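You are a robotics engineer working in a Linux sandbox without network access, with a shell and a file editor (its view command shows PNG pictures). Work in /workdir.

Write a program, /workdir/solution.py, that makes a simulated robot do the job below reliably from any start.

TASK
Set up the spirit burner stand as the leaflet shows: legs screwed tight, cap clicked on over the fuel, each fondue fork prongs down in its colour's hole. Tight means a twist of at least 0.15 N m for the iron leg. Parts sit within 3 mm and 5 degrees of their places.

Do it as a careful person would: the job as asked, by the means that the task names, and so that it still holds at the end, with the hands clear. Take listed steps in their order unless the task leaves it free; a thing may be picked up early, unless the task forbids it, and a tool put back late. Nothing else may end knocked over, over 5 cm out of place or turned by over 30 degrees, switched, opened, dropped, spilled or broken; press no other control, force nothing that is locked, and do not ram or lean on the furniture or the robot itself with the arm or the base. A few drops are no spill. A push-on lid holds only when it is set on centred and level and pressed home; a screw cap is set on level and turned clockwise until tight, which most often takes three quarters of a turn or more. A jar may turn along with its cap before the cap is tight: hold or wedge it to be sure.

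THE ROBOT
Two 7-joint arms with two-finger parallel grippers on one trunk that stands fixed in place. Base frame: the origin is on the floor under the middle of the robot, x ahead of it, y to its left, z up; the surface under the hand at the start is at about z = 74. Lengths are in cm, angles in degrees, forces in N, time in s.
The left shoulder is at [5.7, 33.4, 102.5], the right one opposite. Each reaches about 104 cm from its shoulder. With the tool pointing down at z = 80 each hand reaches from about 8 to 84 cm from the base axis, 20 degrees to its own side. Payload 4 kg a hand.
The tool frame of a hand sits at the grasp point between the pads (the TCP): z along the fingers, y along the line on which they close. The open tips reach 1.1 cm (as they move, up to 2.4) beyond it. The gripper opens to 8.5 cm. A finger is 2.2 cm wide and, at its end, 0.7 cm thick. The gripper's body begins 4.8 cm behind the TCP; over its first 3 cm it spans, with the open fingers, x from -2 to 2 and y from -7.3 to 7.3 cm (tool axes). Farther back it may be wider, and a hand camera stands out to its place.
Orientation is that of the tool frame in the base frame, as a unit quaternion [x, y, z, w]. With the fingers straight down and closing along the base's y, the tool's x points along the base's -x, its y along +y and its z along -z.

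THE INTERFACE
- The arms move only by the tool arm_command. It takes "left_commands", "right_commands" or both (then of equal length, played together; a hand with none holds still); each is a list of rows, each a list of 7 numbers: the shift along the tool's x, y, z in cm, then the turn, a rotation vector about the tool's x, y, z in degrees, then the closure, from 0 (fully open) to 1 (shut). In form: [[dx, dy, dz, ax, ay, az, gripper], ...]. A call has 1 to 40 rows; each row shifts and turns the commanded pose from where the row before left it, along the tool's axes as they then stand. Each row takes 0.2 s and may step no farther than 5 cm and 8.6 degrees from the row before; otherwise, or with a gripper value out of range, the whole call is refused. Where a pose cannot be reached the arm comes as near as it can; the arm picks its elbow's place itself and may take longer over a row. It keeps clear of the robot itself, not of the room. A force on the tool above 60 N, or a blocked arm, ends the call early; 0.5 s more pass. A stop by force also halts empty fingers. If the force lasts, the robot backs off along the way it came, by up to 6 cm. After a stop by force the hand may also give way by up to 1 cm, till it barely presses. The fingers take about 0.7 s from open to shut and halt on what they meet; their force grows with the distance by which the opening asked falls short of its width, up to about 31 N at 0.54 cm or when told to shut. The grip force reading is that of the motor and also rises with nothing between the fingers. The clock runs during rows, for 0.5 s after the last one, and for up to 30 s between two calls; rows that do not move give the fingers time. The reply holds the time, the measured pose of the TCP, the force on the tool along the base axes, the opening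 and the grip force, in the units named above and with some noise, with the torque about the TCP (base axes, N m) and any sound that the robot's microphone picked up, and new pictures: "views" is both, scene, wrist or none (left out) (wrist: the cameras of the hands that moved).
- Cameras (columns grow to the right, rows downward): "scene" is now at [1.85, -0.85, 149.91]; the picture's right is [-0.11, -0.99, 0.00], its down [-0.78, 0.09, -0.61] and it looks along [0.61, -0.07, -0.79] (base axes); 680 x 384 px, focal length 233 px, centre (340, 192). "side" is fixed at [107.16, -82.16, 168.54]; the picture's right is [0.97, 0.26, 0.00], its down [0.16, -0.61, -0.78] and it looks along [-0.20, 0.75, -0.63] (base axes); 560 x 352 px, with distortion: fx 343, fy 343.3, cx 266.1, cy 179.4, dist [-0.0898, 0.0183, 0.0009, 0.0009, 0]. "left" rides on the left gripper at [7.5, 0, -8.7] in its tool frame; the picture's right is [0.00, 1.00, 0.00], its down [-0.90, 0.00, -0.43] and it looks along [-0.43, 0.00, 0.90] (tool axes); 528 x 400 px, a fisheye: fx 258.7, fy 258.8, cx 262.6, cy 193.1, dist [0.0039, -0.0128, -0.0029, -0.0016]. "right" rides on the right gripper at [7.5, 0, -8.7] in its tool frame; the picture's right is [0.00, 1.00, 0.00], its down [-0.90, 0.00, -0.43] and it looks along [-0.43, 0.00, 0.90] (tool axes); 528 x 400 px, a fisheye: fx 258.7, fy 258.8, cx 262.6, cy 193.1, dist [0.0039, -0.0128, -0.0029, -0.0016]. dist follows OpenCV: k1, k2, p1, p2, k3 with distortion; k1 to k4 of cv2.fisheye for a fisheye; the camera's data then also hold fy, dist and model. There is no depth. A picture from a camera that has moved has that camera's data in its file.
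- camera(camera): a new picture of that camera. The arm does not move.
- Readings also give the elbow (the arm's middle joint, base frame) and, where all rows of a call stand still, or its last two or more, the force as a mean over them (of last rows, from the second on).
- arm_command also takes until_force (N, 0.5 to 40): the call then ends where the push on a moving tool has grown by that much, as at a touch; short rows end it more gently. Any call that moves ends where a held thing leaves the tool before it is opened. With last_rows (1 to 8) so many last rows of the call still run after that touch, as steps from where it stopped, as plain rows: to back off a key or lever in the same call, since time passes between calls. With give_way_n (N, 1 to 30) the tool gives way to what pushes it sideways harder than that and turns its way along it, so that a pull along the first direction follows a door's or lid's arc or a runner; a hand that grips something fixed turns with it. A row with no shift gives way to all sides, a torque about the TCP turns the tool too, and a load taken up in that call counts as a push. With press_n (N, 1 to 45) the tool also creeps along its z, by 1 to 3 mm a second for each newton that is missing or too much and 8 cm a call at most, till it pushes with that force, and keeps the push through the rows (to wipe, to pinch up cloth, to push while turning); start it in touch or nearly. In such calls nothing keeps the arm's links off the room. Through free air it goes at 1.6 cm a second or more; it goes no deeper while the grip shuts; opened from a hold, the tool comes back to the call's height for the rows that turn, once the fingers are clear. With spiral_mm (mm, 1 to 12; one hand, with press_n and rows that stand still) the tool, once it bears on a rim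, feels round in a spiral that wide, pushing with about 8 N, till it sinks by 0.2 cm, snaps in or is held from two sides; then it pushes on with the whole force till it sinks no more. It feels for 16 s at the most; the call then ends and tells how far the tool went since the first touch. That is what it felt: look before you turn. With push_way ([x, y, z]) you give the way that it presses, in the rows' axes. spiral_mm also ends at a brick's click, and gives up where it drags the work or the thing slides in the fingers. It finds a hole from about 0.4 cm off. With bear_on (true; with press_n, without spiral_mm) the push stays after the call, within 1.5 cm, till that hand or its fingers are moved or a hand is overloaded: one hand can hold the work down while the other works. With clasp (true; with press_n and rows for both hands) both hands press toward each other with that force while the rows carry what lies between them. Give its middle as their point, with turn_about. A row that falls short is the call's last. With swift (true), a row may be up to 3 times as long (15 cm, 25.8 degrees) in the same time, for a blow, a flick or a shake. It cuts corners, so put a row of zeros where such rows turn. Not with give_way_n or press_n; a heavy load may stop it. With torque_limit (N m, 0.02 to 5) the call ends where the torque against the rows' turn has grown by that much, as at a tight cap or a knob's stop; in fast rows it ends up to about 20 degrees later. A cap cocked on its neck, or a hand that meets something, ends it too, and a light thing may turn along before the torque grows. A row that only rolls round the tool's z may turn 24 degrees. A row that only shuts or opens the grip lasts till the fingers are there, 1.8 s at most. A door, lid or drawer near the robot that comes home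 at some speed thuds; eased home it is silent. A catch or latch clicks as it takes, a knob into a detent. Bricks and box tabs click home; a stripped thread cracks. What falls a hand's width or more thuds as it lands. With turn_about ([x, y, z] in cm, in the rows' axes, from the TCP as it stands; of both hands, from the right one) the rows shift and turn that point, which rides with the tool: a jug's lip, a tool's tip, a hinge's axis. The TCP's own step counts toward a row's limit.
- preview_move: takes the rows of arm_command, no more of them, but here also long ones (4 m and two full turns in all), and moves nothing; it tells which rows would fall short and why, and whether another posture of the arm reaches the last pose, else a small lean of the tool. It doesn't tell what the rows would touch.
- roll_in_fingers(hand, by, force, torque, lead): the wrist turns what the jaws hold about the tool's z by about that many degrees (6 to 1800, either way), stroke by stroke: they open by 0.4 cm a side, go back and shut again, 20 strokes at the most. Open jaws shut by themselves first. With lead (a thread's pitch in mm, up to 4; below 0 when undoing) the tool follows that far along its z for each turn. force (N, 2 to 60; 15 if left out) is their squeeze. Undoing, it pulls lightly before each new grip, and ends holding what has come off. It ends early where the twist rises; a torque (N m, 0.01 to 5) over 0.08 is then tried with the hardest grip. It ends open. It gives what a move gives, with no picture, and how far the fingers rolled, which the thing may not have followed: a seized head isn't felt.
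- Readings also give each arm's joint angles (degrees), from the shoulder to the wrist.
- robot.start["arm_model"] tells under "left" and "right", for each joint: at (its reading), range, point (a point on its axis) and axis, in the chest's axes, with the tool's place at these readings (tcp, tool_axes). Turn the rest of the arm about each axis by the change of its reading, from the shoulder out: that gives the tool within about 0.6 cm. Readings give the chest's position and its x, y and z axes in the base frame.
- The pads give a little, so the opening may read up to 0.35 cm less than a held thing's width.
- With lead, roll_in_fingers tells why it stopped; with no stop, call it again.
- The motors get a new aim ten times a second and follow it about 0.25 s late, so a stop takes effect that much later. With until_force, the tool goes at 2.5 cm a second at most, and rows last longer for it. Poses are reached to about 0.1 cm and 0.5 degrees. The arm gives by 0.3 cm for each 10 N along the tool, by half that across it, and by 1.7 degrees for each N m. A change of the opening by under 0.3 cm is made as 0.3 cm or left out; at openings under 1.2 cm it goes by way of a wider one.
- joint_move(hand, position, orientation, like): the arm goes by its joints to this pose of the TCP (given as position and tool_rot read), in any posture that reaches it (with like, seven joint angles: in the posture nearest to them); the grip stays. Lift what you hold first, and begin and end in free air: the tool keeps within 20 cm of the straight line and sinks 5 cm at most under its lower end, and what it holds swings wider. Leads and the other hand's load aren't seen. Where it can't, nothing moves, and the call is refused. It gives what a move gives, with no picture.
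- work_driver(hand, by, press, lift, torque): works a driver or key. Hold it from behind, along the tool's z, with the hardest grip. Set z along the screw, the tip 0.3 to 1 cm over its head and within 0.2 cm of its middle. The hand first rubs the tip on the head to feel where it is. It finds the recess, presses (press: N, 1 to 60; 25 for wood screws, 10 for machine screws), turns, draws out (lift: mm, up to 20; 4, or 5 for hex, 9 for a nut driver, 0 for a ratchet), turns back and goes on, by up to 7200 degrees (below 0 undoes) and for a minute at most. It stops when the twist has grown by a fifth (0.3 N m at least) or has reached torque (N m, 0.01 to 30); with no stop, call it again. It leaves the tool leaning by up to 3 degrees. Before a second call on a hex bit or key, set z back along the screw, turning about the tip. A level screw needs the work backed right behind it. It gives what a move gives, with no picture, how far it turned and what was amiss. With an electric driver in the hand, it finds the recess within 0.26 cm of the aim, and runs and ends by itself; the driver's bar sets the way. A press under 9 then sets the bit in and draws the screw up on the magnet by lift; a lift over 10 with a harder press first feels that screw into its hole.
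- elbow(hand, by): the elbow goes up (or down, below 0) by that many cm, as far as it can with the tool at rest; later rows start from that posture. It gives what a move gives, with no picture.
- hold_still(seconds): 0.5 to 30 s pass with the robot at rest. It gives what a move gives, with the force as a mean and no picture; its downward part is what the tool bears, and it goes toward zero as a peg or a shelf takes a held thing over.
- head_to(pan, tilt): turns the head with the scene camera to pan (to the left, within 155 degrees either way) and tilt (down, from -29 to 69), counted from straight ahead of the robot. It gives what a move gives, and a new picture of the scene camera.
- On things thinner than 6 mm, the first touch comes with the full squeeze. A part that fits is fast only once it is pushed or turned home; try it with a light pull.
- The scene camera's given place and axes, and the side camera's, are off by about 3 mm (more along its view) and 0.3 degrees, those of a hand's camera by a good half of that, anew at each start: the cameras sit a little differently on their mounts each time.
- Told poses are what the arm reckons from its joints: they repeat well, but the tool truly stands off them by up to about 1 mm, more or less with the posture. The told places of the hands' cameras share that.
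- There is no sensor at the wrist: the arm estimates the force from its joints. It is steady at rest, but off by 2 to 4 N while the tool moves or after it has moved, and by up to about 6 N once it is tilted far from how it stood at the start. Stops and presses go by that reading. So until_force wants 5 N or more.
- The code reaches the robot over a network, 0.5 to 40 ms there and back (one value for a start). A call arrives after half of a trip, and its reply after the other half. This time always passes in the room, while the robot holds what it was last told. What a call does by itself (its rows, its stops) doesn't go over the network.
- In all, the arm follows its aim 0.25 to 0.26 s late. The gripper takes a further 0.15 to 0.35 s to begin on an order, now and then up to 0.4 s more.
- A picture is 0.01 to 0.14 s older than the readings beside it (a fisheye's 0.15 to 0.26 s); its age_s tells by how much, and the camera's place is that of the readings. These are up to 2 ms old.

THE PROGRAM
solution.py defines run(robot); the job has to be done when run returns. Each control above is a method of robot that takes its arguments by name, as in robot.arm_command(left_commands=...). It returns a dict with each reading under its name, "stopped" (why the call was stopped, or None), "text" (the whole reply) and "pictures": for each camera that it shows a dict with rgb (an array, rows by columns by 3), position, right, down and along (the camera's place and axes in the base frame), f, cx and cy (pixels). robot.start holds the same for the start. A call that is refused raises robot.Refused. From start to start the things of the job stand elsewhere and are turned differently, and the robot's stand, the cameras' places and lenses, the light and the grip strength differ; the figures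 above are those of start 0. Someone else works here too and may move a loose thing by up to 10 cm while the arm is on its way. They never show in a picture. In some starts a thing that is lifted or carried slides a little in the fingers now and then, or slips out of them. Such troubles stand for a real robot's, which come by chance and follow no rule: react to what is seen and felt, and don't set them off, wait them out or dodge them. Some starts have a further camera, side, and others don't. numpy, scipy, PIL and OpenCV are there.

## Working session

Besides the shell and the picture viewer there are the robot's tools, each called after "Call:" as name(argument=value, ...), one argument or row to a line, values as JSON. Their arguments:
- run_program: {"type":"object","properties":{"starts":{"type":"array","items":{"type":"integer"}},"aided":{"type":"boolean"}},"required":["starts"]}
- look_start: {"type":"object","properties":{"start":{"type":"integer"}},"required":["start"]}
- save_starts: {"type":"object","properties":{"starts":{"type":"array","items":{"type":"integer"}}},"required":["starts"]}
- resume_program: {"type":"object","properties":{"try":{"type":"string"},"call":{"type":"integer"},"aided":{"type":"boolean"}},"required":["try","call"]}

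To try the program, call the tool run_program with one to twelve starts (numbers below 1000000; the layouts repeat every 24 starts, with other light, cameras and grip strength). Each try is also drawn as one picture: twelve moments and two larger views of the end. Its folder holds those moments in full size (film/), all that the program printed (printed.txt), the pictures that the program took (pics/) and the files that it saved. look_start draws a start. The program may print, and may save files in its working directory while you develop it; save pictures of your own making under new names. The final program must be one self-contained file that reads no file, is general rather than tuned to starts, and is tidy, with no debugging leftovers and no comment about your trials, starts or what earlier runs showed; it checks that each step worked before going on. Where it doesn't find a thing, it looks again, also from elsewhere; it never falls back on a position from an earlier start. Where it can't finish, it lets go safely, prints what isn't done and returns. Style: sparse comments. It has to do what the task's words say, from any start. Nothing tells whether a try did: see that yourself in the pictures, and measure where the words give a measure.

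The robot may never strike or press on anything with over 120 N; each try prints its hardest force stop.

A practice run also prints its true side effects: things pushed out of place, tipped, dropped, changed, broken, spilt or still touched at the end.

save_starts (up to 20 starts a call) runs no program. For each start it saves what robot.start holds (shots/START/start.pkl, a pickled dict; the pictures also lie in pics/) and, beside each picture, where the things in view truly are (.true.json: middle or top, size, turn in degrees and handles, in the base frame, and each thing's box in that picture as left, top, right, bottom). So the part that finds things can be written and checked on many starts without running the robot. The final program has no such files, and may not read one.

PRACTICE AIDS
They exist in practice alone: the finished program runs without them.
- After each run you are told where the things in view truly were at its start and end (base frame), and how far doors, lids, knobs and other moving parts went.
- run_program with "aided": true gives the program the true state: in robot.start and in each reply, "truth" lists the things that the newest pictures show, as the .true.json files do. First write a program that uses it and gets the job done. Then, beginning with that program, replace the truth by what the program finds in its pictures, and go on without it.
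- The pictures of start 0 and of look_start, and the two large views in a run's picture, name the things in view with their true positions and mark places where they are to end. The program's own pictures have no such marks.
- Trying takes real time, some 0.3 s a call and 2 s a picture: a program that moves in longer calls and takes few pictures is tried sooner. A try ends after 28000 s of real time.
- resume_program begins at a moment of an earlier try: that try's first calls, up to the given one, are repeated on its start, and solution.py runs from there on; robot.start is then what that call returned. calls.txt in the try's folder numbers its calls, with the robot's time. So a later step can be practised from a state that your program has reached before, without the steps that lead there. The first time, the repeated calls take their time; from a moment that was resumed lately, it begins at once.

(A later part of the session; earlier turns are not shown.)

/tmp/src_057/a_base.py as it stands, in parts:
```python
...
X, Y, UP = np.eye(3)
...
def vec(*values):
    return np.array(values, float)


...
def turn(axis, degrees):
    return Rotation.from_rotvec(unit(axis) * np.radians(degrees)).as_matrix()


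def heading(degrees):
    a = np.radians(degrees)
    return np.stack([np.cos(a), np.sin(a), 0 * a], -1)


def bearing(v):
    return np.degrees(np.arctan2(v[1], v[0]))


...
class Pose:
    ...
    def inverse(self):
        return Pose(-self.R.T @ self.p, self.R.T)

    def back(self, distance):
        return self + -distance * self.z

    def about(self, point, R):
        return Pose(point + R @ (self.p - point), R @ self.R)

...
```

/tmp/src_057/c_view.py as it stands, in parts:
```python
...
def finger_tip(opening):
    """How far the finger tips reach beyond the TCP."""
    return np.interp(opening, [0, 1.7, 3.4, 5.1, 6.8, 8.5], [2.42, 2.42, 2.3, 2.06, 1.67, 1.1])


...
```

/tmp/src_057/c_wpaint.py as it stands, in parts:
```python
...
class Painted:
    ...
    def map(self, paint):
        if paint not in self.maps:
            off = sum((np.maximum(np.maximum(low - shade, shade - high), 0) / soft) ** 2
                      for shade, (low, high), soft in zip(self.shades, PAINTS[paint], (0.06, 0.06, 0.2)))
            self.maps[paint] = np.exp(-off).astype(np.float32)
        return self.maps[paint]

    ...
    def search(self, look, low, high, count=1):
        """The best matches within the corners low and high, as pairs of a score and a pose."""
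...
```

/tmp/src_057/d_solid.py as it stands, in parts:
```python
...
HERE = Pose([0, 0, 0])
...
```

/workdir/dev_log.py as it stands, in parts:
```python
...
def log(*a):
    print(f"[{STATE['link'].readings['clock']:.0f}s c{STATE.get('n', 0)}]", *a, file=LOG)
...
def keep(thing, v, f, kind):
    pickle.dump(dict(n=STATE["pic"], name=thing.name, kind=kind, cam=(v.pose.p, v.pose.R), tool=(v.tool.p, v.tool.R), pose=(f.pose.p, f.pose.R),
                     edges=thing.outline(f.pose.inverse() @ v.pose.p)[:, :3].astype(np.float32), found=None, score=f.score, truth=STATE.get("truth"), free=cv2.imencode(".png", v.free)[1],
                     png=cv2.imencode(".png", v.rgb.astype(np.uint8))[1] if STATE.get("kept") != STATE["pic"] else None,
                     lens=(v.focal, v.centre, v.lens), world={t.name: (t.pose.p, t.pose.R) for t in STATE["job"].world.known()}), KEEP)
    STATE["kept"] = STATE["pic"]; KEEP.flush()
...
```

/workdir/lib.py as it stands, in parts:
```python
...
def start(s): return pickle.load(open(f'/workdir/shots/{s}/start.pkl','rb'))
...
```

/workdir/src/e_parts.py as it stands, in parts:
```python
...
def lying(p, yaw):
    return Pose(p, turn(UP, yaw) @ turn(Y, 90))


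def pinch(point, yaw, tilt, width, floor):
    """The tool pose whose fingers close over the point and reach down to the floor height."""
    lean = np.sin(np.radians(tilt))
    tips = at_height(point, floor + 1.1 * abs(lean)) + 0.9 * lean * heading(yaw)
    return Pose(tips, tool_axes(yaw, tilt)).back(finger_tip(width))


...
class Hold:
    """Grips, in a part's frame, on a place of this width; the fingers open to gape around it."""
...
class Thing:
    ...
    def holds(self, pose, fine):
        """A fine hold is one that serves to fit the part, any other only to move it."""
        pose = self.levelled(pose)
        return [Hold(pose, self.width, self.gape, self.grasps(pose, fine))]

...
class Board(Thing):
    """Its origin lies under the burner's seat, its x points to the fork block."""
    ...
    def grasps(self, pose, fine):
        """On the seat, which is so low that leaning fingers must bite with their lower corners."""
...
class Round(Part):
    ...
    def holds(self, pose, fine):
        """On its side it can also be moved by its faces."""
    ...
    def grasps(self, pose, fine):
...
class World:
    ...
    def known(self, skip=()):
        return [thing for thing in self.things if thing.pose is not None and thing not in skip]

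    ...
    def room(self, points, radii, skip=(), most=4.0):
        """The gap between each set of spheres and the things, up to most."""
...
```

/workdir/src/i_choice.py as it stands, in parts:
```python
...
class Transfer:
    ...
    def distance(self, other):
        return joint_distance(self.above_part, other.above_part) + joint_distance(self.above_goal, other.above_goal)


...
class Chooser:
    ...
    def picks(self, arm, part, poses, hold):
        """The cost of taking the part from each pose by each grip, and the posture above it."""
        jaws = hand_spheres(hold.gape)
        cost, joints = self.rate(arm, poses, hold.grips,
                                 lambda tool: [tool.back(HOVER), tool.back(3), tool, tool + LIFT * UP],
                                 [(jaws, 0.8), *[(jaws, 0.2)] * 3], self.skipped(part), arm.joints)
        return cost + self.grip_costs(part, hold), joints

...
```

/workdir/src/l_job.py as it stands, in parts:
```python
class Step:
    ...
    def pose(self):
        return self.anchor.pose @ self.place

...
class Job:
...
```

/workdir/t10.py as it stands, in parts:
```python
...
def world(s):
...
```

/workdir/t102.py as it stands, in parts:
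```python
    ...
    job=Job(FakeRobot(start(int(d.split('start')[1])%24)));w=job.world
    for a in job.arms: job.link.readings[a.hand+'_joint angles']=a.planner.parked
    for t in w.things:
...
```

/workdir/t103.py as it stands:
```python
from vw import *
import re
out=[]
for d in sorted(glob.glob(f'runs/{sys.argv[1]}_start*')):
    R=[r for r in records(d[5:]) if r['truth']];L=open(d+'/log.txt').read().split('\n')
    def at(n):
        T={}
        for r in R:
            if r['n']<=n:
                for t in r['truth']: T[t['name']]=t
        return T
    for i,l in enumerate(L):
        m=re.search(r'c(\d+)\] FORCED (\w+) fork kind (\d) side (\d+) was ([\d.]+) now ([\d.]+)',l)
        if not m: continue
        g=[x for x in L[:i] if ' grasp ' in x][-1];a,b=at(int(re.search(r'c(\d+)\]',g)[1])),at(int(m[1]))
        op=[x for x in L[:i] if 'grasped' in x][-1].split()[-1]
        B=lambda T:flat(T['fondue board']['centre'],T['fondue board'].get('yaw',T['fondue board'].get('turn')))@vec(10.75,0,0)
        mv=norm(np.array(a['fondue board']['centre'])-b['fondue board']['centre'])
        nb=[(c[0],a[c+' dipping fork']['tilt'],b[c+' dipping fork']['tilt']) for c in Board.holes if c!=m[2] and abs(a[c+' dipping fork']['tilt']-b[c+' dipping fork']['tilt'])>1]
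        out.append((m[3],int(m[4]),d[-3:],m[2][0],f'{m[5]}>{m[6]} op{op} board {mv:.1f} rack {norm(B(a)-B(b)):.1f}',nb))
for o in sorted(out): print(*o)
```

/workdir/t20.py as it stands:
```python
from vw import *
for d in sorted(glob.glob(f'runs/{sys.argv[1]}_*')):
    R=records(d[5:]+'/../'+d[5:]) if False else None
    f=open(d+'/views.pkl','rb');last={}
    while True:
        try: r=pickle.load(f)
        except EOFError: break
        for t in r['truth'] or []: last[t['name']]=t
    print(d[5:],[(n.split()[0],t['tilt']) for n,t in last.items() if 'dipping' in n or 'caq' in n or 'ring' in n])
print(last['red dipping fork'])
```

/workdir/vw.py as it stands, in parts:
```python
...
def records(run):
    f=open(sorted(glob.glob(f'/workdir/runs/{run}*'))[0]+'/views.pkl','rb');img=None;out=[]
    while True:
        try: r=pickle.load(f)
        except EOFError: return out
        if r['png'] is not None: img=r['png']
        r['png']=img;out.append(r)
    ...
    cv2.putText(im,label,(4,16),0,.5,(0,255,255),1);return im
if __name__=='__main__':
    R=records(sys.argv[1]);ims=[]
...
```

Call:
run_program(
  starts=[230,195,186,211,205,199,190,194,201,203,207,209],
  aided=true,
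)

```text
start 230: the program ran to its end; ended at 1691 s after 953 calls; force stops 0; side effects: none; picture: runs/060_start230/film.png
truly, at the start (base frame, cm): fondue board middle [52.4, 1.9, 77.5], turned -82.0 degrees; burner cup middle [74.9, -7.6, 75.2], turned -117.0 degrees; fuel tin middle [71.6, -20.1, 75.4], turned -73.0 degrees; pot ring middle [47.4, 36.9, 74.7], turned -154.0 degrees; small caquelon middle [83.0, 41.2, 77.4], turned -87.0 degrees; red dipping fork middle [55.6, -18.4, 76.1], turned -99.0 degrees; yellow dipping fork middle [55.0, -22.6, 76.1], turned -99.0 degrees; green dipping fork middle [54.3, -26.7, 76.1], turned -99.0 degrees; blue dipping fork middle [53.7, -30.9, 76.1], turned -99.0 degrees; iron leg middle [39.2, 21.9, 75.3], turned -29.0 degrees; iron leg middle [67.9, 13.9, 75.3], turned -102.0 degrees; iron leg middle [70.5, 3.4, 75.3], turned 25.0 degrees; burner cap middle [79.6, -33.4, 75.1], turned -138.0 degrees; fork rest middle [52.7, -24.3, 75.0], turned -99.0 degrees
truly, at the end (base frame, cm): fondue board middle [52.4, 1.9, 77.5], turned -82.0 degrees; burner cup middle [51.8, 5.7, 77.2], turned -113.0 degrees; fuel tin middle [51.7, 5.8, 77.8], turned -48.0 degrees; pot ring middle [52.0, 5.6, 85.3], turned -82.0 degrees; small caquelon middle [49.0, 7.4, 88.9], turned 148.0 degrees; red dipping fork middle [47.2, -9.3, 87.0], turned 68.0 degrees; yellow dipping fork middle [51.4, -9.5, 87.0], turned -38.0 degrees; green dipping fork middle [55.6, -9.2, 87.0], turned -23.0 degrees; blue dipping fork middle [59.7, -8.5, 87.0], turned -7.0 degrees; iron leg middle [49.4, -0.3, 80.7], turned 42.0 degrees; iron leg middle [58.2, 6.5, 80.7], turned -92.0 degrees; iron leg middle [48.0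, 10.7, 80.7], turned 20.0 degrees; burner cap middle [51.8, 5.7, 78.5], turned -40.0 degrees
123 s: the burner cup slipped out of the fingers
end 1690 s, cpu 54 s, calls 953

start 195: the program ran to its end; ended at 1537 s after 830 calls; force stops 0; side effects: none; picture: runs/060_start195/film.png
truly, at the start (base frame, cm): fondue board middle [56.3, 2.9, 77.5], turned 8.0 degrees; burner cup middle [78.4, -37.2, 75.2], turned 92.0 degrees; fuel tin middle [79.6, -16.5, 75.4], turned 102.0 degrees; pot ring middle [58.3, 41.0, 74.7], turned -94.0 degrees; small caquelon middle [81.5, 40.7, 77.4], turned -45.0 degrees; red dipping fork middle [53.4, -14.6, 76.1], turned -81.0 degrees; yellow dipping fork middle [54.0, -18.8, 76.1], turned -81.0 degrees; green dipping fork middle [54.7, -22.9, 76.1], turned -81.0 degrees; blue dipping fork middle [55.4, -27.0, 76.1], turned -81.0 degrees; iron leg middle [45.1, 19.1, 75.3], turned 104.0 degrees; iron leg middle [38.7, 22.7, 75.3], turned -70.0 degrees; iron leg middle [57.3, 21.3, 75.3], turned 48.0 degrees; burner cap middle [58.7, -43.9, 75.1], turned -179.0 degrees; fork rest middle [52.4, -21.1, 75.0], turned -81.0 degrees
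truly, at the end (base frame, cm): fondue board middle [56.2, 3.0, 77.5], turned 7.0 degrees; burner cup middle [52.5, 2.6, 77.2], turned 174.0 degrees; fuel tin middle [52.5, 2.5, 77.8], turned -173.0 degrees; pot ring middle [52.5, 2.6, 85.3], turned -113.0 degrees; small caquelon middle [50.6, -0.3, 88.9], turned -125.0 degrees; red dipping fork middle [68.0, -2.3, 87.0], turned 112.0 degrees; yellow dipping fork middle [66.8, 2.9, 87.0], turned 37.0 degrees; green dipping fork middle [66.2, 6.8, 87.0], turned 38.0 degrees; blue dipping fork middle [65.5, 9.9, 87.0], turned -24.0 degrees; iron leg middle [58.4, 0.1, 80.7], turned 149.0 degrees; iron leg middle [51.6, 8.9, 80.7], turned 42.0 degrees; iron leg middle [47.4, -1.4, 80.7], turned 71.0 degrees; burner cap middle [52.5, 2.6, 78.5], turned -127.0 degrees
end 1537 s, cpu 48 s, calls 830

start 186: the program ran to its end; ended at 1697 s after 960 calls; force stops 0; side effects: none; picture: runs/060_start186/film.png
truly, at the start (base frame, cm): fondue board middle [53.8, -2.4, 77.5], turned 128.0 degrees; burner cup middle [74.8, -45.2, 75.2], turned -95.0 degrees; fuel tin middle [87.6, -35.7, 75.4], turned -123.0 degrees; pot ring middle [57.3, 39.5, 74.7], turned 27.0 degrees; small caquelon middle [83.0, 40.4, 77.4], turned -19.0 degrees; red dipping fork middle [65.8, -23.1, 76.1], turned -89.0 degrees; yellow dipping fork middle [65.9, -27.3, 76.1], turned -89.0 degrees; green dipping fork middle [66.0, -31.5, 76.1], turned -89.0 degrees; blue dipping fork middle [66.0, -35.7, 76.1], turned -89.0 degrees; iron leg middle [76.3, 17.4, 75.3], turned 109.0 degrees; iron leg middle [61.0, 18.9, 75.3], turned -168.0 degrees; iron leg middle [76.8, -4.0, 75.3], turned 35.0 degrees; burner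 cap middle [63.3, -43.5, 75.1], turned 65.0 degrees; fork rest middle [63.9, -29.4, 75.0], turned -89.0 degrees
truly, at the end (base frame, cm): fondue board middle [53.8, -2.5, 77.5], turned 128.0 degrees; burner cup middle [56.1, -5.4, 77.2], turned -39.0 degrees; fuel tin middle [56.2, -5.4, 77.8], turned -163.0 degrees; pot ring middle [56.1, -5.5, 85.3], turned -113.0 degrees; small caquelon middle [59.6, -5.5, 88.9], turned -2.0 degrees; red dipping fork middle [51.7, 9.2, 87.0], turned -22.0 degrees; yellow dipping fork middle [49.6, 7.0, 87.0], turned 101.0 degrees; green dipping fork middle [46.0, 5.5, 87.0], turned 159.0 degrees; blue dipping fork middle [42.6, 1.7, 87.0], turned -172.0 degrees; iron leg middle [51.1, -9.3, 80.7], turned 72.0 degrees; iron leg middle [55.3, 0.9, 80.7], turned 164.0 degrees; iron leg middle [62.1, -7.8, 80.7], turned 113.0 degrees; burner cap middle [56.1, -5.4, 78.5], turned 103.0 degrees
175 s: the fuel tin met something on the way down
1572 s: the fingers met something at the yellow fork
end 1697 s, cpu 50 s, calls 960

start 211: the program ran to its end; ended at 2220 s after 1271 calls; force stops 0; side effects: none; picture: runs/060_start211/film.png
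truly, at the start (base frame, cm): fondue board middle [61.6, -3.3, 77.5], turned 39.0 degrees; burner cup middle [48.4, 19.5, 75.2], turned -145.0 degrees; fuel tin middle [48.0, 30.5, 75.4], turned 8.0 degrees; pot ring middle [76.7, -44.7, 74.7], turned -46.0 degrees; small caquelon middle [50.1, -41.6, 77.4], turned 81.0 degrees; red dipping fork middle [67.3, 21.4, 76.1], turned 78.0 degrees; yellow dipping fork middle [68.2, 25.5, 76.1], turned 78.0 degrees; green dipping fork middle [69.0, 29.6, 76.1], turned 78.0 degrees; blue dipping fork middle [69.8, 33.7, 76.1], turned 78.0 degrees; iron leg middle [84.1, -10.3, 75.3], turned 33.0 degrees; iron leg middle [69.6, -25.3, 75.3], turned -44.0 degrees; iron leg middle [51.4, -23.6, 78.7], turned 77.0 degrees; burner cap middle [38.4, 26.8, 75.1], turned -165.0 degrees; leaflet middle [33.2, -3.5, 87.3], turned 91.0 degrees; fork rest middle [70.5, 27.1, 75.0], turned 78.0 degrees
truly, at the end (base frame, cm): fondue board middle [62.8, -4.0, 77.5], turned 33.0 degrees; burner cup middle [59.7, -6.0, 77.2], turned -154.0 degrees; fuel tin middle [59.7, -6.0, 77.8], turned -14.0 degrees; pot ring middle [59.6, -6.0, 85.3], turned 33.0 degrees; small caquelon middle [59.1, -9.4, 88.9], turned -96.0 degrees; red dipping fork middle [74.5, -2.9, 87.0], turned 63.0 degrees; yellow dipping fork middle [73.7, 0.2, 87.0], turned 3.0 degrees; green dipping fork middle [70.6, 4.2, 87.0], turned 3.0 degrees; blue dipping fork middle [68.5, 6.3, 87.0], turned 33.0 degrees; iron leg middle [66.0, -5.7, 80.7], turned 26.0 degrees; iron leg middle [56.1, -0.7, 80.7], turned -54.0 degrees; iron leg middle [56.7, -11.7, 80.7], turned 83.0 degrees; burner cap middle [59.7, -6.0, 78.5], turned 154.0 degrees
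1996 s: the fingers met something at the green fork
end 2220 s, cpu 58 s, calls 1271

start 205: the program ran to its end; ended at 1901 s after 1086 calls; force stops 0; side effects: none; picture: runs/060_start205/film.png
truly, at the start (base frame, cm): fondue board middle [62.5, -0.9, 77.5], turned 87.0 degrees; burner cup middle [41.2, 29.8, 75.2], turned 167.0 degrees; fuel tin middle [75.5, 40.8, 75.4], turned -117.0 degrees; pot ring middle [79.4, -40.6, 74.7], turned -67.0 degrees; small caquelon middle [41.5, -39.5, 77.4], turned 84.0 degrees; red dipping fork middle [68.3, 17.7, 76.1], turned 89.0 degrees; yellow dipping fork middle [68.4, 21.9, 76.1], turned 89.0 degrees; green dipping fork middle [68.4, 26.1, 76.1], turned 89.0 degrees; blue dipping fork middle [68.5, 30.3, 76.1], turned 89.0 degrees; iron leg middle [85.6, -4.9, 75.3], turned -52.0 degrees; iron leg middle [75.1, -24.1, 75.3], turned -135.0 degrees; iron leg middle [56.9, -24.0, 75.3], turned -12.0 degrees; burner cap middle [46.2, -2.2, 75.1], turned -125.0 degrees; leaflet middle [31.1, -4.5, 87.3], turned 90.0 degrees; fork rest middle [70.4, 24.0, 75.0], turned 89.0 degrees
truly, at the end (base frame, cm): fondue board middle [62.5, -0.9, 77.5], turned 86.0 degrees; burner cup middle [62.3, -4.6, 77.2], turned 162.0 degrees; fuel tin middle [62.3, -4.6, 77.8], turned -150.0 degrees; pot ring middle [62.2, -4.7, 85.3], turned -34.0 degrees; small caquelon middle [64.8, -7.2, 88.9], turned -44.0 degrees; red dipping fork middle [69.1, 9.8, 87.0], turned 11.0 degrees; yellow dipping fork middle [65.7, 9.9, 87.0], turned 116.0 degrees; green dipping fork middle [60.4, 10.2, 87.0], turned 115.0 degrees; blue dipping fork middle [57.7, 10.4, 87.0], turned 116.0 degrees; iron leg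 middle [55.9, -4.3, 80.7], turned -128.0 degrees; iron leg middle [65.8, 0.6, 80.7], turned -91.0 degrees; iron leg middle [65.1, -10.4, 80.7], turned -1.0 degrees; burner cap middle [62.3, -4.6, 78.5], turned -147.0 degrees
298 s: the leg 1 slipped out of the fingers
346 s: the leg 1 slipped out of the fingers
end 1901 s, cpu 99 s, calls 1086

start 199: the program ran to its end; ended at 2022 s after 1183 calls; force stops 0; side effects: none; picture: runs/060_start199/film.png
truly, at the start (base frame, cm): fondue board middle [81.9, -9.1, 77.5], turned -12.0 degrees; burner cup middle [52.9, 8.9, 75.2], turned -4.0 degrees; fuel tin middle [46.2, 12.6, 75.4], turned -13.0 degrees; pot ring middle [66.2, -48.0, 74.7], turned -4.0 degrees; small caquelon middle [47.9, -47.5, 77.4], turned 95.0 degrees; red dipping fork middle [68.9, 8.5, 76.1], turned 83.0 degrees; yellow dipping fork middle [69.4, 12.6, 76.1], turned 83.0 degrees; green dipping fork middle [69.9, 16.8, 76.1], turned 83.0 degrees; blue dipping fork middle [70.5, 21.0, 76.1], turned 83.0 degrees; iron leg middle [58.3, -10.3, 75.3], turned 113.0 degrees; iron leg middle [54.7, -22.5, 75.3], turned 38.0 degrees; iron leg middle [68.3, -32.5, 75.3], turned 13.0 degrees; burner cap middle [50.3, 21.8, 75.1], turned -122.0 degrees; leaflet middle [35.0, -13.4, 87.3], turned 86.0 degrees; fork rest middle [71.6, 14.5, 75.0], turned 83.0 degrees
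truly, at the end (base frame, cm): fondue board middle [69.1, -8.7, 77.5], turned -11.0 degrees; burner cup middle [65.4, -7.9, 77.2], turned -30.0 degrees; fuel tin middle [65.4, -7.9, 77.8], turned -38.0 degrees; pot ring middle [65.3, -8.0, 85.3], turned 109.0 degrees; small caquelon middle [62.5, -10.2, 88.9], turned -141.0 degrees; red dipping fork middle [78.6, -16.2, 87.0], turned 64.0 degrees; yellow dipping fork middle [79.8, -12.8, 87.0], turned 80.0 degrees; green dipping fork middle [80.7, -8.9, 87.0], turned 78.0 degrees; blue dipping fork middle [81.3, -5.2, 87.0], turned 64.0 degrees; iron leg middle [66.6, -1.7, 80.7], turned 73.0 degrees; iron leg middle [59.3, -10.1, 80.7], turned -61.0 degrees; iron leg middle [70.2, -12.2, 80.7], turned -112.0 degrees; burner cap middle [65.4, -7.9, 78.5], turned -149.0 degrees
853 s: the leg 3 is not where it was
1409 s: the yellow fork has moved
end 2022 s, cpu 71 s, calls 1183

start 190: the program ran to its end; ended at 1616 s after 851 calls; force stops 0; side effects: none; picture: runs/060_start190/film.png
truly, at the start (base frame, cm): fondue board middle [59.9, 4.0, 77.5], turned 89.0 degrees; burner cup middle [76.8, 17.6, 75.2], turned -137.0 degrees; fuel tin middle [76.6, -3.9, 75.4], turned 41.0 degrees; pot ring middle [61.4, 38.8, 74.7], turned -86.0 degrees; small caquelon middle [85.4, 44.6, 77.4], turned 123.0 degrees; red dipping fork middle [54.3, -19.4, 76.1], turned -112.0 degrees; yellow dipping fork middle [52.7, -23.3, 76.1], turned -112.0 degrees; green dipping fork middle [51.1, -27.1, 76.1], turned -112.0 degrees; blue dipping fork middle [49.5, -31.0, 76.1], turned -112.0 degrees; iron leg middle [38.0, 19.5, 75.3], turned -150.0 degrees; iron leg middle [65.4, 24.0, 75.3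], turned 173.0 degrees; iron leg middle [42.3, 7.9, 75.3], turned 116.0 degrees; burner cap middle [75.4, -38.4, 75.1], turned -9.0 degrees; fork rest middle [50.0, -24.4, 75.0], turned -112.0 degrees
truly, at the end (base frame, cm): fondue board middle [59.8, 4.0, 77.5], turned 89.0 degrees; burner cup middle [59.8, 0.3, 77.2], turned -150.0 degrees; fuel tin middle [59.8, 0.3, 77.8], turned 102.0 degrees; pot ring middle [59.7, 0.2, 85.3], turned -151.0 degrees; small caquelon middle [62.4, -2.1, 88.9], turned -41.0 degrees; red dipping fork middle [66.6, 14.9, 87.0], turned 119.0 degrees; yellow dipping fork middle [62.7, 15.0, 87.0], turned 119.0 degrees; green dipping fork middle [58.5, 15.2, 87.0], turned 134.0 degrees; blue dipping fork middle [54.5, 15.3, 87.0], turned 134.0 degrees; iron leg middle [53.4, 0.4, 80.7], turned 48.0 degrees; iron leg middle [63.1, 5.7, 80.7], turned 139.0 degrees; burner cap middle [59.8, 0.3, 78.5], turned 34.0 degrees
137 s: the burner cup slipped out of the fingers
end 1616 s, cpu 63 s, calls 851

start 194: the program ran to its end; ended at 1912 s after 1081 calls; force stops 0; side effects: none; picture: runs/060_start194/film.png
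truly, at the start (base frame, cm): fondue board middle [63.4, -2.4, 77.5], turned 91.0 degrees; burner cup middle [47.5, 2.6, 75.2], turned 8.0 degrees; fuel tin middle [44.1, 24.4, 75.4], turned -71.0 degrees; pot ring middle [76.3, -35.3, 74.7], turned 75.0 degrees; small caquelon middle [50.1, -42.6, 77.4], turned 84.0 degrees; red dipping fork middle [68.5, 18.2, 76.1], turned 73.0 degrees; yellow dipping fork middle [69.7, 22.2, 76.1], turned 73.0 degrees; green dipping fork middle [70.9, 26.2, 76.1], turned 73.0 degrees; blue dipping fork middle [72.1, 30.2, 76.1], turned 73.0 degrees; iron leg middle [78.1, -2.0, 75.3], turned -111.0 degrees; iron leg middle [82.0, -17.2, 75.3], turned -144.0 degrees; iron leg middle [69.1, -21.6, 75.3], turned 144.0 degrees; burner cap middle [57.2, 41.7, 75.1], turned -89.0 degrees; leaflet middle [32.6, -2.9, 87.3], turned 90.0 degrees
truly, at the end (base frame, cm): fondue board middle [63.3, -2.4, 77.5], turned 90.0 degrees; burner cup middle [63.4, -6.1, 77.2], turned 21.0 degrees; fuel tin middle [63.4, -6.1, 77.8], turned -97.0 degrees; pot ring middle [63.3, -6.2, 85.3], turned 90.0 degrees; small caquelon middle [66.1, -8.6, 88.9], turned -40.0 degrees; red dipping fork middle [69.9, 8.7, 87.0], turned 120.0 degrees; yellow dipping fork middle [65.8, 8.7, 87.0], turned 120.0 degrees; green dipping fork middle [61.7, 8.7, 87.0], turned 120.0 degrees; blue dipping fork middle [56.9, 12.9, 74.5], turned 11.0 degrees; iron leg middle [66.5, -0.6, 80.7], turned -117.0 degrees; iron leg middle [66.6, -11.7, 80.7], turned -98.0 degrees; iron leg middle [57.0, -6.2, 80.7], turned -69.0 degrees; burner cap middle [63.4, -6.1, 78.5], turned -112.0 degrees
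134 s: the burner cup slipped out of the fingers
172 s: the burner cup is not where it was
233 s: the burner cup slipped out of the fingers
946 s: the leg 3 slipped out of the fingers
1699 s: the blue fork slipped out of the fingers
1722 s: no way is found to bring the blue fork to its place
1736 s: no way is found to bring the blue fork to its place
1751 s: no way is found to bring the blue fork to its place
1766 s: no way is found to bring the blue fork to its place
1780 s: no way is found to bring the blue fork to its place
1795 s: no way is found to bring the blue fork to its place
1810 s: no way is found to bring the blue fork to its place
1826 s: no way is found to bring the blue fork to its place
1842 s: no way is found to bring the blue fork to its place
1857 s: no way is found to bring the blue fork to its place
1872 s: no way is found to bring the blue fork to its place
1887 s: no way is found to bring the blue fork to its place
1903 s: no way is found to bring the blue fork to its place
Not done: fit the blue fork; check the stand
end 1912 s, cpu 87 s, calls 1081

start 201: the program ran to its end; ended at 1866 s after 1084 calls; force stops 0; side effects: none; picture: runs/060_start201/film.png
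truly, at the start (base frame, cm): fondue board middle [59.8, -1.0, 77.5], turned 19.0 degrees; burner cup middle [48.2, 22.4, 75.2], turned -25.0 degrees; fuel tin middle [34.2, 25.0, 75.4], turned -77.0 degrees; pot ring middle [74.5, -37.3, 74.7], turned 173.0 degrees; small caquelon middle [47.4, -41.5, 77.4], turned 92.0 degrees; red dipping fork middle [67.4, 18.1, 76.1], turned 87.0 degrees; yellow dipping fork middle [67.7, 22.3, 76.1], turned 87.0 degrees; green dipping fork middle [67.9, 26.5, 76.1], turned 87.0 degrees; blue dipping fork middle [68.1, 30.7, 76.1], turned 87.0 degrees; iron leg middle [84.4, 0.0, 75.3], turned 58.0 degrees; iron leg middle [62.4, -33.8, 75.3], turned 97.0 degrees; iron leg middle [63.2, -19.6, 75.3], turned 159.0 degrees; burner cap middle [58.1, 38.5, 75.1], turned -177.0 degrees; leaflet middle [31.6, -5.8, 87.3], turned 91.0 degrees; fork rest middle [69.8, 24.3, 75.0], turned 87.0 degrees
truly, at the end (base frame, cm): fondue board middle [59.8, -1.1, 77.5], turned 19.0 degrees; burner cup middle [56.4, -2.3, 77.2], turned -37.0 degrees; fuel tin middle [56.4, -2.3, 77.8], turned -104.0 degrees; pot ring middle [56.3, -2.3, 85.3], turned 139.0 degrees; small caquelon middle [55.0, -5.7, 88.9], turned -111.0 degrees; red dipping fork middle [71.8, -2.5, 87.0], turned 79.0 degrees; yellow dipping fork middle [71.3, 0.6, 87.0], turned 95.0 degrees; green dipping fork middle [68.7, 4.5, 87.0], turned 80.0 degrees; blue dipping fork middle [68.2, 7.6, 87.0], turned 94.0 degrees; iron leg middle [52.1, -7.1, 80.7], turned -47.0 degrees; iron leg middle [54.2, 3.8, 80.7], turned 144.0 degrees; iron leg middle [62.6, -3.5, 80.7], turned -82.0 degrees; burner cap middle [56.4, -2.3, 78.5], turned 139.0 degrees
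762 s: the leg 3 is not where it was
end 1866 s, cpu 58 s, calls 1084

start 203: the program ran to its end; ended at 1624 s after 911 calls; force stops 0; side effects: none; picture: runs/060_start203/film.png
truly, at the start (base frame, cm): fondue board middle [52.0, 9.5, 77.5], turned 162.0 degrees; burner cup middle [84.1, -13.0, 75.2], turned -133.0 degrees; fuel tin middle [49.1, -28.7, 75.4], turned -110.0 degrees; pot ring middle [47.5, 41.4, 74.7], turned -53.0 degrees; small caquelon middle [80.3, 59.3, 77.4], turned 114.0 degrees; red dipping fork middle [66.2, -7.6, 76.1], turned -90.0 degrees; yellow dipping fork middle [66.1, -11.8, 76.1], turned -90.0 degrees; green dipping fork middle [66.1, -16.0, 76.1], turned -90.0 degrees; blue dipping fork middle [66.1, -20.2, 76.1], turned -90.0 degrees; iron leg middle [66.3, 40.7, 75.3], turned 81.0 degrees; iron leg middle [76.4, 24.2, 75.3], turned -157.0 degrees; iron leg middle [82.8, 40.9, 75.3], turned 155.0 degrees; burner cap middle [68.0, -33.1, 75.1], turned -137.0 degrees; fork rest middle [64.1, -13.8, 75.0], turned -90.0 degrees
truly, at the end (base frame, cm): fondue board middle [51.9, 9.5, 77.5], turned 162.0 degrees; burner cup middle [55.4, 8.3, 77.2], turned -126.0 degrees; fuel tin middle [55.4, 8.3, 77.8], turned -76.0 degrees; pot ring middle [55.5, 8.3, 85.3], turned 43.0 degrees; small caquelon middle [58.5, 10.2, 88.9], turned 32.0 degrees; red dipping fork middle [44.0, 18.9, 87.0], turned 132.0 degrees; yellow dipping fork middle [42.7, 15.1, 87.0], turned 132.0 degrees; green dipping fork middle [41.5, 11.3, 87.0], turned 132.0 degrees; blue dipping fork middle [40.3, 7.5, 87.0], turned 133.0 degrees; iron leg middle [61.7, 9.7, 80.7], turned 87.0 degrees; iron leg middle [51.2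, 13.1, 80.7], turned 78.0 degrees; iron leg middle [53.5, 2.2, 80.7], turned 77.0 degrees; burner cap middle [55.4, 8.3, 78.5], turned -95.0 degrees
134 s: the burner cup has moved
end 1624 s, cpu 50 s, calls 911

start 207: the program ran to its end; ended at 1660 s after 926 calls; force stops 0; side effects: none; picture: runs/060_start207/film.png
truly, at the start (base frame, cm): fondue board middle [45.9, 2.6, 77.5], turned -60.0 degrees; burner cup middle [66.1, -11.6, 75.2], turned -178.0 degrees; fuel tin middle [74.9, -32.2, 75.4], turned -68.0 degrees; pot ring middle [48.4, 41.8, 74.7], turned 84.0 degrees; small caquelon middle [77.1, 43.2, 77.4], turned -70.0 degrees; red dipping fork middle [60.6, -19.5, 76.1], turned -98.0 degrees; yellow dipping fork middle [59.9, -23.6, 76.1], turned -98.0 degrees; green dipping fork middle [59.3, -27.8, 76.1], turned -98.0 degrees; blue dipping fork middle [58.7, -32.0, 76.1], turned -98.0 degrees; iron leg middle [79.1, 21.6, 75.3], turned 84.0 degrees; iron leg middle [38.8, 25.7, 75.3], turned -100.0 degrees; iron leg middle [49.1, 26.2, 75.3], turned 164.0 degrees; burner cap middle [53.4, -40.4, 75.1], turned 176.0 degrees; fork rest middle [57.7, -25.4, 75.0], turned -98.0 degrees
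truly, at the end (base frame, cm): fondue board middle [46.0, 2.7, 77.5], turned -60.0 degrees; burner cup middle [44.1, 6.0, 77.2], turned -143.0 degrees; fuel tin middle [44.1, 6.1, 77.8], turned -25.0 degrees; pot ring middle [44.1, 5.9, 85.3], turned 60.0 degrees; small caquelon middle [40.6, 6.5, 88.9], turned 170.0 degrees; red dipping fork middle [45.6, -9.6, 87.0], turned 90.0 degrees; yellow dipping fork middle [49.3, -8.1, 87.0], turned -30.0 degrees; green dipping fork middle [52.7, -6.1, 87.0], turned -30.0 degrees; blue dipping fork middle [56.3, -4.3, 87.0], turned -15.0 degrees; iron leg middle [38.5, 9.1, 80.7], turned 156.0 degrees; iron leg middle [49.6, 9.1, 80.7], turned -161.0 degrees; iron leg middle [44.1, -0.5, 80.7], turned 150.0 degrees; burner cap middle [44.1, 6.0, 78.5], turned -140.0 degrees
496 s: the leg 2 slipped out of the fingers
874 s: the leg 3 slipped out of the fingers
end 1660 s, cpu 46 s, calls 926

start 209: the program ran to its end; ended at 2102 s after 1223 calls; force stops 0; side effects: none; picture: runs/060_start209/film.png
truly, at the start (base frame, cm): fondue board middle [64.5, -9.2, 77.5], turned 90.0 degrees; burner cup middle [52.2, 36.8, 75.2], turned -118.0 degrees; fuel tin middle [70.1, 33.5, 75.4], turned 107.0 degrees; pot ring middle [65.3, -33.2, 74.7], turned -177.0 degrees; small caquelon middle [48.9, -40.1, 77.4], turned -90.0 degrees; red dipping fork middle [69.0, 12.9, 76.1], turned 87.0 degrees; yellow dipping fork middle [69.2, 17.1, 76.1], turned 87.0 degrees; green dipping fork middle [69.4, 21.3, 76.1], turned 87.0 degrees; blue dipping fork middle [69.6, 25.5, 76.1], turned 87.0 degrees; iron leg middle [81.3, 3.4, 75.3], turned 74.0 degrees; iron leg middle [83.3, -26.5, 75.3],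 turned -59.0 degrees; iron leg middle [50.0, -12.6, 75.3], turned 78.0 degrees; burner cap middle [29.6, 22.8, 75.1], turned -19.0 degrees; leaflet middle [35.7, -3.9, 87.3], turned 87.0 degrees; fork rest middle [71.3, 19.1, 75.0], turned 87.0 degrees
truly, at the end (base frame, cm): fondue board middle [64.4, -9.2, 77.5], turned 90.0 degrees; burner cup middle [64.4, -13.0, 77.2], turned 114.0 degrees; fuel tin middle [64.4, -13.0, 77.8], turned 139.0 degrees; pot ring middle [64.4, -12.9, 85.3], turned -151.0 degrees; small caquelon middle [67.1, -15.1, 88.9], turned -40.0 degrees; red dipping fork middle [70.2, 2.2, 87.0], turned 15.0 degrees; yellow dipping fork middle [65.9, 1.2, 87.0], turned 120.0 degrees; green dipping fork middle [62.7, 2.2, 87.0], turned 121.0 degrees; blue dipping fork middle [57.9, 1.9, 87.0], turned 60.0 degrees; iron leg middle [67.6, -18.5, 80.7], turned 157.0 degrees; iron leg middle [67.6, -7.4, 80.7], turned -1.0 degrees; iron leg middle [58.0, -12.9, 80.7], turned 80.0 degrees; burner cap middle [64.4, -13.0, 78.5], turned -14.0 degrees
530 s: the leg 2 has moved
1618 s: the blue fork slipped out of the fingers
end 2102 s, cpu 66 s, calls 1223
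```

```bash
cd /workdir && python t103.py 060 | tr -d "[]'()," | awk '{k=$1; n[k]++; if (NF>10) d[k]++; split($5,a,">"); if (a[2]>4.6) h[k]++} END {for (k in n) print "kind",k,"n",n[k],"disturbed",d[k]+0,"still leaning",h[k]+0}'; python t20.py 060 | sed "s/('pot', 0), ('small', 0), //" | head -12 | tr -d "[]'()," ; grep -c "FORCED none" runs/060*/log.txt | grep -v ":0"; sed -n '/blue fork slipped/,$p' runs/060_start194/log.txt | head -8 | cut -c1-200
```

```text
kind 0 n 17 disturbed 1 still leaning 0
kind 1 n 7 disturbed 2 still leaning 2
kind 2 n 3 disturbed 2 still leaning 1
kind 3 n 7 disturbed 3 still leaning 0
060_start186 red 3 yellow 5 green 4 blue 3
060_start190 red 3 yellow 3 green 3 blue 3
060_start194 red 3 yellow 3 green 3 blue 90
060_start195 red 5 yellow 3 green 3 blue 4
060_start199 red 3 yellow 3 green 4 blue 3
060_start201 red 4 yellow 3 green 3 blue 3
060_start203 red 3 yellow 3 green 3 blue 3
060_start205 red 2 yellow 2 green 5 blue 3
060_start207 red 3 yellow 3 green 3 blue 4
060_start209 red 3 yellow 3 green 4 blue 3
060_start211 red 3 yellow 5 green 3 blue 3
060_start230 red 4 yellow 4 green 4 blue 3
runs/060_start195/log.txt:1
runs/060_start199/log.txt:2
runs/060_start201/log.txt:1
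runs/060_start205/log.txt:3
[1699s c946]   SWING the blue fork slipped out of the fingers [  0.3  43.1 -27.9  81.9  30.7  56.3 -60.8] [  4.15  44.72 -30.    88.67  39.49  55.27 -92.23] [61.5  20.42 87.46] [57.42 18.57 83.82]
[1699s c946] !! 1699 s: the blue fork slipped out of the fingers
[1714s c952]   LANDED [('blue dipping fork', [56.9, 12.9, 74.5], 90)]
[1714s c952] leaflet 0.59 [42.05 -2.86] 0
[1714s c952] survey unsure: [('blue fork', [64.0, 14.0])] missing: []
[1722s c957]   locate blue fork True 1.00/153 at [63.28 13.82 74.55] by [-0.83 -0.36  0.  ] 0.1deg
[1722s c957] !! 1722 s: no way is found to bring the blue fork to its place
[1730s c963] leaflet 0.6 [42.05 -2.85] 0
```

```bash
cd /workdir && python vw.py 060_start194 957f && sed -n '/    def board_sweep/,$p' src/i_choice.py | sed -n '1,/def viewpoint/p'; sed -n '/^class Board/,/^class Leaflet/p' src/e_parts.py
```

```text
    def board_sweep(self, shift):
        """A measure of how near sets of points are to the board's way."""
        poses = [self.world.board.pose + part * shift for part in np.linspace(0, 1, 9)]
        return lambda points: np.min([Board.plate.distance(pose, points * [1, 1, 0] + (TABLE + 1) * UP).min(-1)
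                                      for pose in poses], 0)

    def board_shift(self):
        """The handiest shift that brings all studs within reach, and the parts in its way."""
        world, options = self.world, []
        loose = [thing for thing in world.known([world.board]) if thing.home is None]
        for length, way in itertools.product(range(2, 25), range(100, 261, 10)):
            shift = length * heading(way)
            edge = (world.board.pose + shift) @ world.board.skin
            if self.stretch(world.board.pose + shift) < 71 and (edge[:, :2] > world.low + 1).all():
                gap = self.board_sweep(shift)
                hit = [thing for thing in loose if gap(thing.pose @ thing.skin) < 1.2]
                if all(isinstance(thing, Part) for thing in hit):
                    options.append((length + 8 * len(hit), shift, hit))
        if not options:
            raise Failed("there is no room to bring the board nearer")
        return min(options, key=lambda option: option[0])[1:]

    def drag(self, shift):
        """The best way to take the board by its seat and slide it."""
        board, options = self.world.board, []
        (hold,) = board.holds(board.pose, False)
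        jaws = hand_spheres(hold.gape)
        for arm in self.arms:
            (costs,), (joints,) = self.rate(
                arm, [board.pose], hold.grips,
                lambda tool: [tool.back(HOVER), tool, tool + shift, tool.back(HOVER) + shift],
                [(jaws, 0.5)] * 4, self.skipped(board), arm.joints)
            costs = costs + self.grip_costs(board, hold)
            best = np.argmin(costs)
            options.append(Transfer(costs[best], arm, hold, hold.grips[best], board.pose + shift, joints[best], None))
        plan = min(options, key=lambda option: option.cost)
        if not np.isfinite(plan.cost):
            raise Failed("no hand reaches the board")
        return plan

    def viewpoint(self, thing, used):
class Board(Thing):
    """Its origin lies under the burner's seat, its x points to the fork block."""
    plate = Solid([-9.93, -9.45, 0], [17.45, 9.45, 2], bevel=0.15)
    block = Solid([12.5, -8.2, 2], [16.5, 8.2, 7])
    seat = drum(3.05, 2, 2.7)
    studs = 6.4 * heading(vec(90, 210, 330)) + 2 * UP
    solids = (plate, block, seat, *(drum(0.235, 2, 2.8, stud[:2]) for stud in studs))
    holes = {colour: vec(14.5, 4 * i - 6, 7.05) for i, colour in enumerate(TINTS)}
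    width, gape, play, pivot = 6.1, 8.4, 2.0, vec(5, 0, 2)
    discs = [patch(colour, around(0.8, 7, 6, hole[:2])) for colour, hole in holes.items()]
    border = [patch("cork", lattice([-9.1, -5, 0, 5], [-8.6, 8.6], [2])),
              patch("wood", np.r_[lattice([-9, -4, 1, 6], [-11.8, 11.8], [1]), lattice([-12.3], [-8, 0, 8], [1])])]
    looks = [Look([patch("cork", np.r_[around(4.5, 2), around(8.3, 2, 20)])], discs[2:] + border, turn=5, step=1.0),
             Look(discs[:1], discs[1:] + 3 * border[:1] + border[1:], pivot=holes["red"], turn=6)]

    def outline(self, eye):
        low = [self.plate.outline(eye, DARK, 1.0), self.seat.outline(eye, (DARK, BLUISH)),
               wall(circle(2.58, 2.7, (DARK, BLUISH), count=48, inward=True), 0.7, eye),
               *(stud.outline(eye, (BRIGHT, BLUISH)) for stud in self.solids[3:])]
        discs = [circle(1.35, 7.05, TINTS[colour], hole[:2], 24) for colour, hole in self.holes.items()]
        holes = [circle(0.47, 7.05, DARK, hole[:2], 12) for hole in self.holes.values()]
        return np.concatenate([unhidden(np.concatenate(low), eye, [self.block]), *discs, *holes])

    def grasps(self, pose, fine):
        """On the seat, which is so low that leaning fingers must bite with their lower corners."""
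        found = []
        for yaw, tilt in itertools.product(range(0, 360, 15), (0, 12, -12, 24, -24, 36, -36)):
            point = pose.p + (0.7 * np.sign(tilt) - tilt / 90) * heading(yaw)
            found.append((pinch(point, yaw, tilt, self.width, pose.p[2] + 2.1), abs(tilt) / 30))
        return found


class Leaflet(Thing):
```

View /workdir/v/a.png

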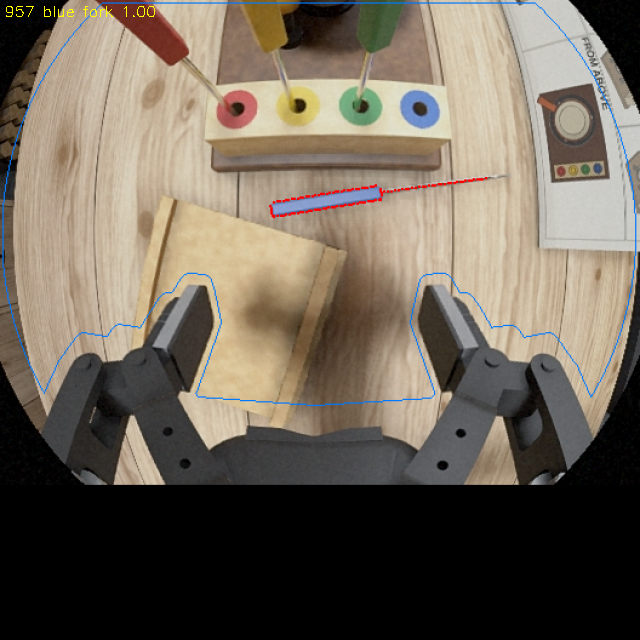

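```bash
cd /workdir && cat > t104.py <<'E'
from vw import *
import collections
class FakeRobot:
    class Refused(Exception): pass
    def __init__(s,st): s.start=st
def job_of(d,r):
    job=Job(FakeRobot(start(int(d.split('start')[1])%24)));w=job.world
    for a in job.arms: job.link.readings[a.hand+'_joint angles']=a.planner.parked
    for t in w.things:
        if t.name in r['world']: t.pose=Pose(*r['world'][t.name]);t.sure=True
    w.low,w.high=vec(24,-62),vec(104,66)
    return job
def feasible(job,f):
    return [k for k,h in enumerate(f.holds(f.pose,False)) if any(np.isfinite(job.chooser.picks(a,f,[f.pose],h)[0]).any() for a in job.arms)]
def scenes(n,seed=0):
    rng=np.random.default_rng(seed);runs=sorted(glob.glob('runs/056_start*'))
    for d in runs:
        r=records(d[5:])[-1];job=job_of(d,r);w=job.world;keep=[f.pose for f in w.forks];made=0
        while made<n:
            k=rng.integers(4);f=w.forks[k];f.has_fallen=True
            for i,g in enumerate(w.forks): g.pose=keep[i] if i<k else None
            c=w.board.pose@vec(rng.uniform(0,32),rng.uniform(-22,22),0);yaw=rng.uniform(0,360)
            for h in (0.55,2.55):
                p=lying(c+h*UP-11*heading(yaw),yaw);f.pose=p
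                loc=w.board.pose.inverse()@(p@(16*UP))
                if w.room((p@f.skin)[None],0.,[f])[0]>-0.02 and (h<1 or Board.plate.distance(HERE,(loc-UP)[None])[0]<0.01): break
            else: continue
            made+=1;yield d,job,f,k,h
if __name__=='__main__':
    stat=collections.Counter();t0=time.process_time();bad=[]
    for d,job,f,k,h in scenes(25):
        ok=feasible(job,f);stat[(h,ok[0] if ok else None)]+=1
        if not ok: B=job.world.board.pose.inverse();bad.append((k,h,*(B@(f.pose@f.pivot))[:2].round(0),round(bearing(B.R@f.pose.z))))
    print(sorted(stat.items(),key=str),time.process_time()-t0)
    print(' '.join(str(tuple(map(float,b))).replace('.0','').replace(' ','') for b in bad))
E
python t104.py; python - <<'E'
from vw import *
import re
for d in sorted(glob.glob('runs/0[456]*_start*')):
    if not os.path.exists(d+'/log.txt'): continue
    L=[l for l in open(d+'/log.txt') if 'LANDED' in l and 'fork' in l]
    if not L: continue
    R=records(d[5:])
    for l in L:
        n=int(re.search(r'c(\d+)\]',l)[1]);r=[r for r in R if r['n']<=n][-1];B=Pose(*r['world']['board']).inverse()
        m=eval(l.split('LANDED')[1])
        if m: print((B@vec(*m[0][1])).round(0).astype(int).tolist(),end=' ')
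E
```

```text
[((0.55, 0), 224), ((0.55, 1), 10), ((0.55, 2), 5), ((0.55, None), 30), ((2.55, 0), 1), ((2.55, 1), 9), ((2.55, 2), 9), ((2.55, None), 12)] 25.306792159999997
(2,2.55,-2,9,-169) (1,0.55,19,-20,-89) (3,0.55,37,-17,-33) (3,0.55,24,-24,-124) (1,0.55,25,-14,-93) (2,2.55,-5,9,-175) (2,0.55,24,-12,165) (3,0.55,22,-13,69) (0,0.55,26,-13,143) (1,0.55,21,-12,108) (2,0.55,32,-21,-73) (2,0.55,19,-13,134) (2,0.55,35,-1,40) (3,0.55,21,14,104) (1,0.55,20,14,105) (3,2.55,6,6,109) (2,2.55,7,8,26) (2,2.55,8,2,97) (0,0.55,25,-20,-173) (2,0.55,7,-17,150) (3,2.55,3,1,97) (3,0.55,7,-13,-11) (2,0.55,-5,-18,-153) (0,2.55,6,6,72) (1,0.55,15,-24,-156) (3,0.55,5,-26,-116) (0,0.55,-4,-14,-180) (2,2.55,5,-1,68) (2,2.55,8,3,-48) (3,0.55,6,-27,-124) (3,2.55,17,-7,68) (1,2.55,12,-8,108) (2,0.55,20,-14,151) (0,0.55,19,-21,-2) (2,0.55,19,-11,90) (2,0.55,34,-26,-49) (2,0.55,26,-26,-141) (0,0.55,13,-27,-116) (0,2.55,9,0,-99) (2,0.55,14,-14,93) (2,0.55,30,-11,63) (0,0.55,33,10,42)
[13, 13, 1] [7, 27, 1] [-17, -6, 2] [35, 6, 2] [31, 7, 2] [-5, 19, 2] [28, 6, 1] [0, 15, 1] [26, 0, 2] [27, -5, 2] [19, 6, 0] [19, 7, 1] 
```

```bash
cd /workdir && cat > t105.py <<'E'
from t104 import *
def holds_of(f,pose,width,gape,places,tilts,roll=(0,)):
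    yaw=bearing(pose.z);grasps=[]
    for along,aside,tilt,side,r in itertools.product(places,(0,.2,-.2),tilts,(0,180),roll):
        point=pose@(along*UP)+aside*heading(yaw+90);t=pinch(point,yaw+side,tilt,width,point[2]-.42)
        if r: t=t.about(t.back(-finger_tip(width)).p,turn(heading(yaw),r))+(gape/2+.7)*np.sin(np.radians(abs(r)))*UP
        grasps.append((t,3))
    return Hold(pose,width,gape,grasps)
def ok(job,f,h): return any(np.isfinite(job.chooser.picks(a,f,[f.pose],h)[0]).any() for a in job.arms)
def report(job,f):
    p=f.pose;w=job.world
    res=[ok(job,f,holds_of(f,p,*a)) for a in ((.36,1.25,(3.8,6),(0,20,-20)),(1.1,1.8,(21,),(0,20,-20)),(.36,1.25,(3.8,6,8.5,11.3),(40,-40)),(1.1,1.8,(14.2,19,21),(40,-40)),(1.1,1.8,(14.2,19,21),(0,25,-25),(20,-20)))]
    return ''.join('x' if r else '.' for r in res)
stat=collections.Counter()
for d,job,f,k,h in scenes(25):
    if feasible(job,f): continue
    w=job.world;s=report(job,f);stat[s]+=1
    if 'x' not in s[:4]:
        P=(f.pose@f.skin)[None];near=sorted((w.room(P,0.,[t for t in w.things if t is not o])[0],o.name) for o in w.known([f]))
        lf=w.leaflet.pose;w.leaflet.pose=None;wo=bool(feasible(job,f));w.leaflet.pose=lf
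        print(s,h,(f.pose@f.pivot)[:2].round(),round(bearing(f.pose.z)),'free without leaflet' if wo else '')
print(stat)
R=records('060_start194');job=job_of('060_start194',R[-1]);f=job.world.forks[3];f.has_fallen=True;print('194',report(job,f))
E
python t105.py
```

```text
....x 2.55 [43. 13.] -171 
....x 0.55 [ 80. -15.] -69 
..... 0.55 [97. -6.] -13 
....x 0.55 [ 87. -16.] -105 
....x 2.55 [48.  4.] -155 
....x 0.55 [83. -5.] -176 
....x 0.55 [81. -7.] 89 
....x 0.55 [80. -7.] 127 
....x 0.55 [79. -8.] 153 
..... 0.55 [ 39. -10.] -84 
..... 0.55 [ 39. -10.] -82 
....x 2.55 [54. -4.] -78 
....x 2.55 [53. -6.] -161 
..... 2.55 [60.  4.] -177 
....x 0.55 [84. 18.] -86 
..... 2.55 [61. -2.] -177 
..... 0.55 [76.  1.] 75 
....x 0.55 [ 80. -11.] -67 
....x 0.55 [91. -8.] -26 
..... 0.55 [ 79. -17.] -90 
..... 2.55 [65. -8.] 158 
....x 0.55 [91. -7.] -34 
....x 2.55 [72.  5.] 158 
..... 2.55 [72. -1.] -162 
....x 0.55 [78.  7.] -119 
....x 0.55 [85.  6.] 88 
....x 0.55 [75.  6.] -180 
..... 0.55 [101.  -5.] -11 
..... 0.55 [ 95. -10.] -102 
....x 0.55 [ 86. -19.] -78 
....x 0.55 [78. -8.] 131 
....x 0.55 [89.  5.] 102 
....x 0.55 [79. 23.] 80 
Counter({'....x': 22, '.....': 11, '..x..': 3, '..x.x': 2, 'x.x..': 2, '..xxx': 1, '.x..x': 1})
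194 x...x
```

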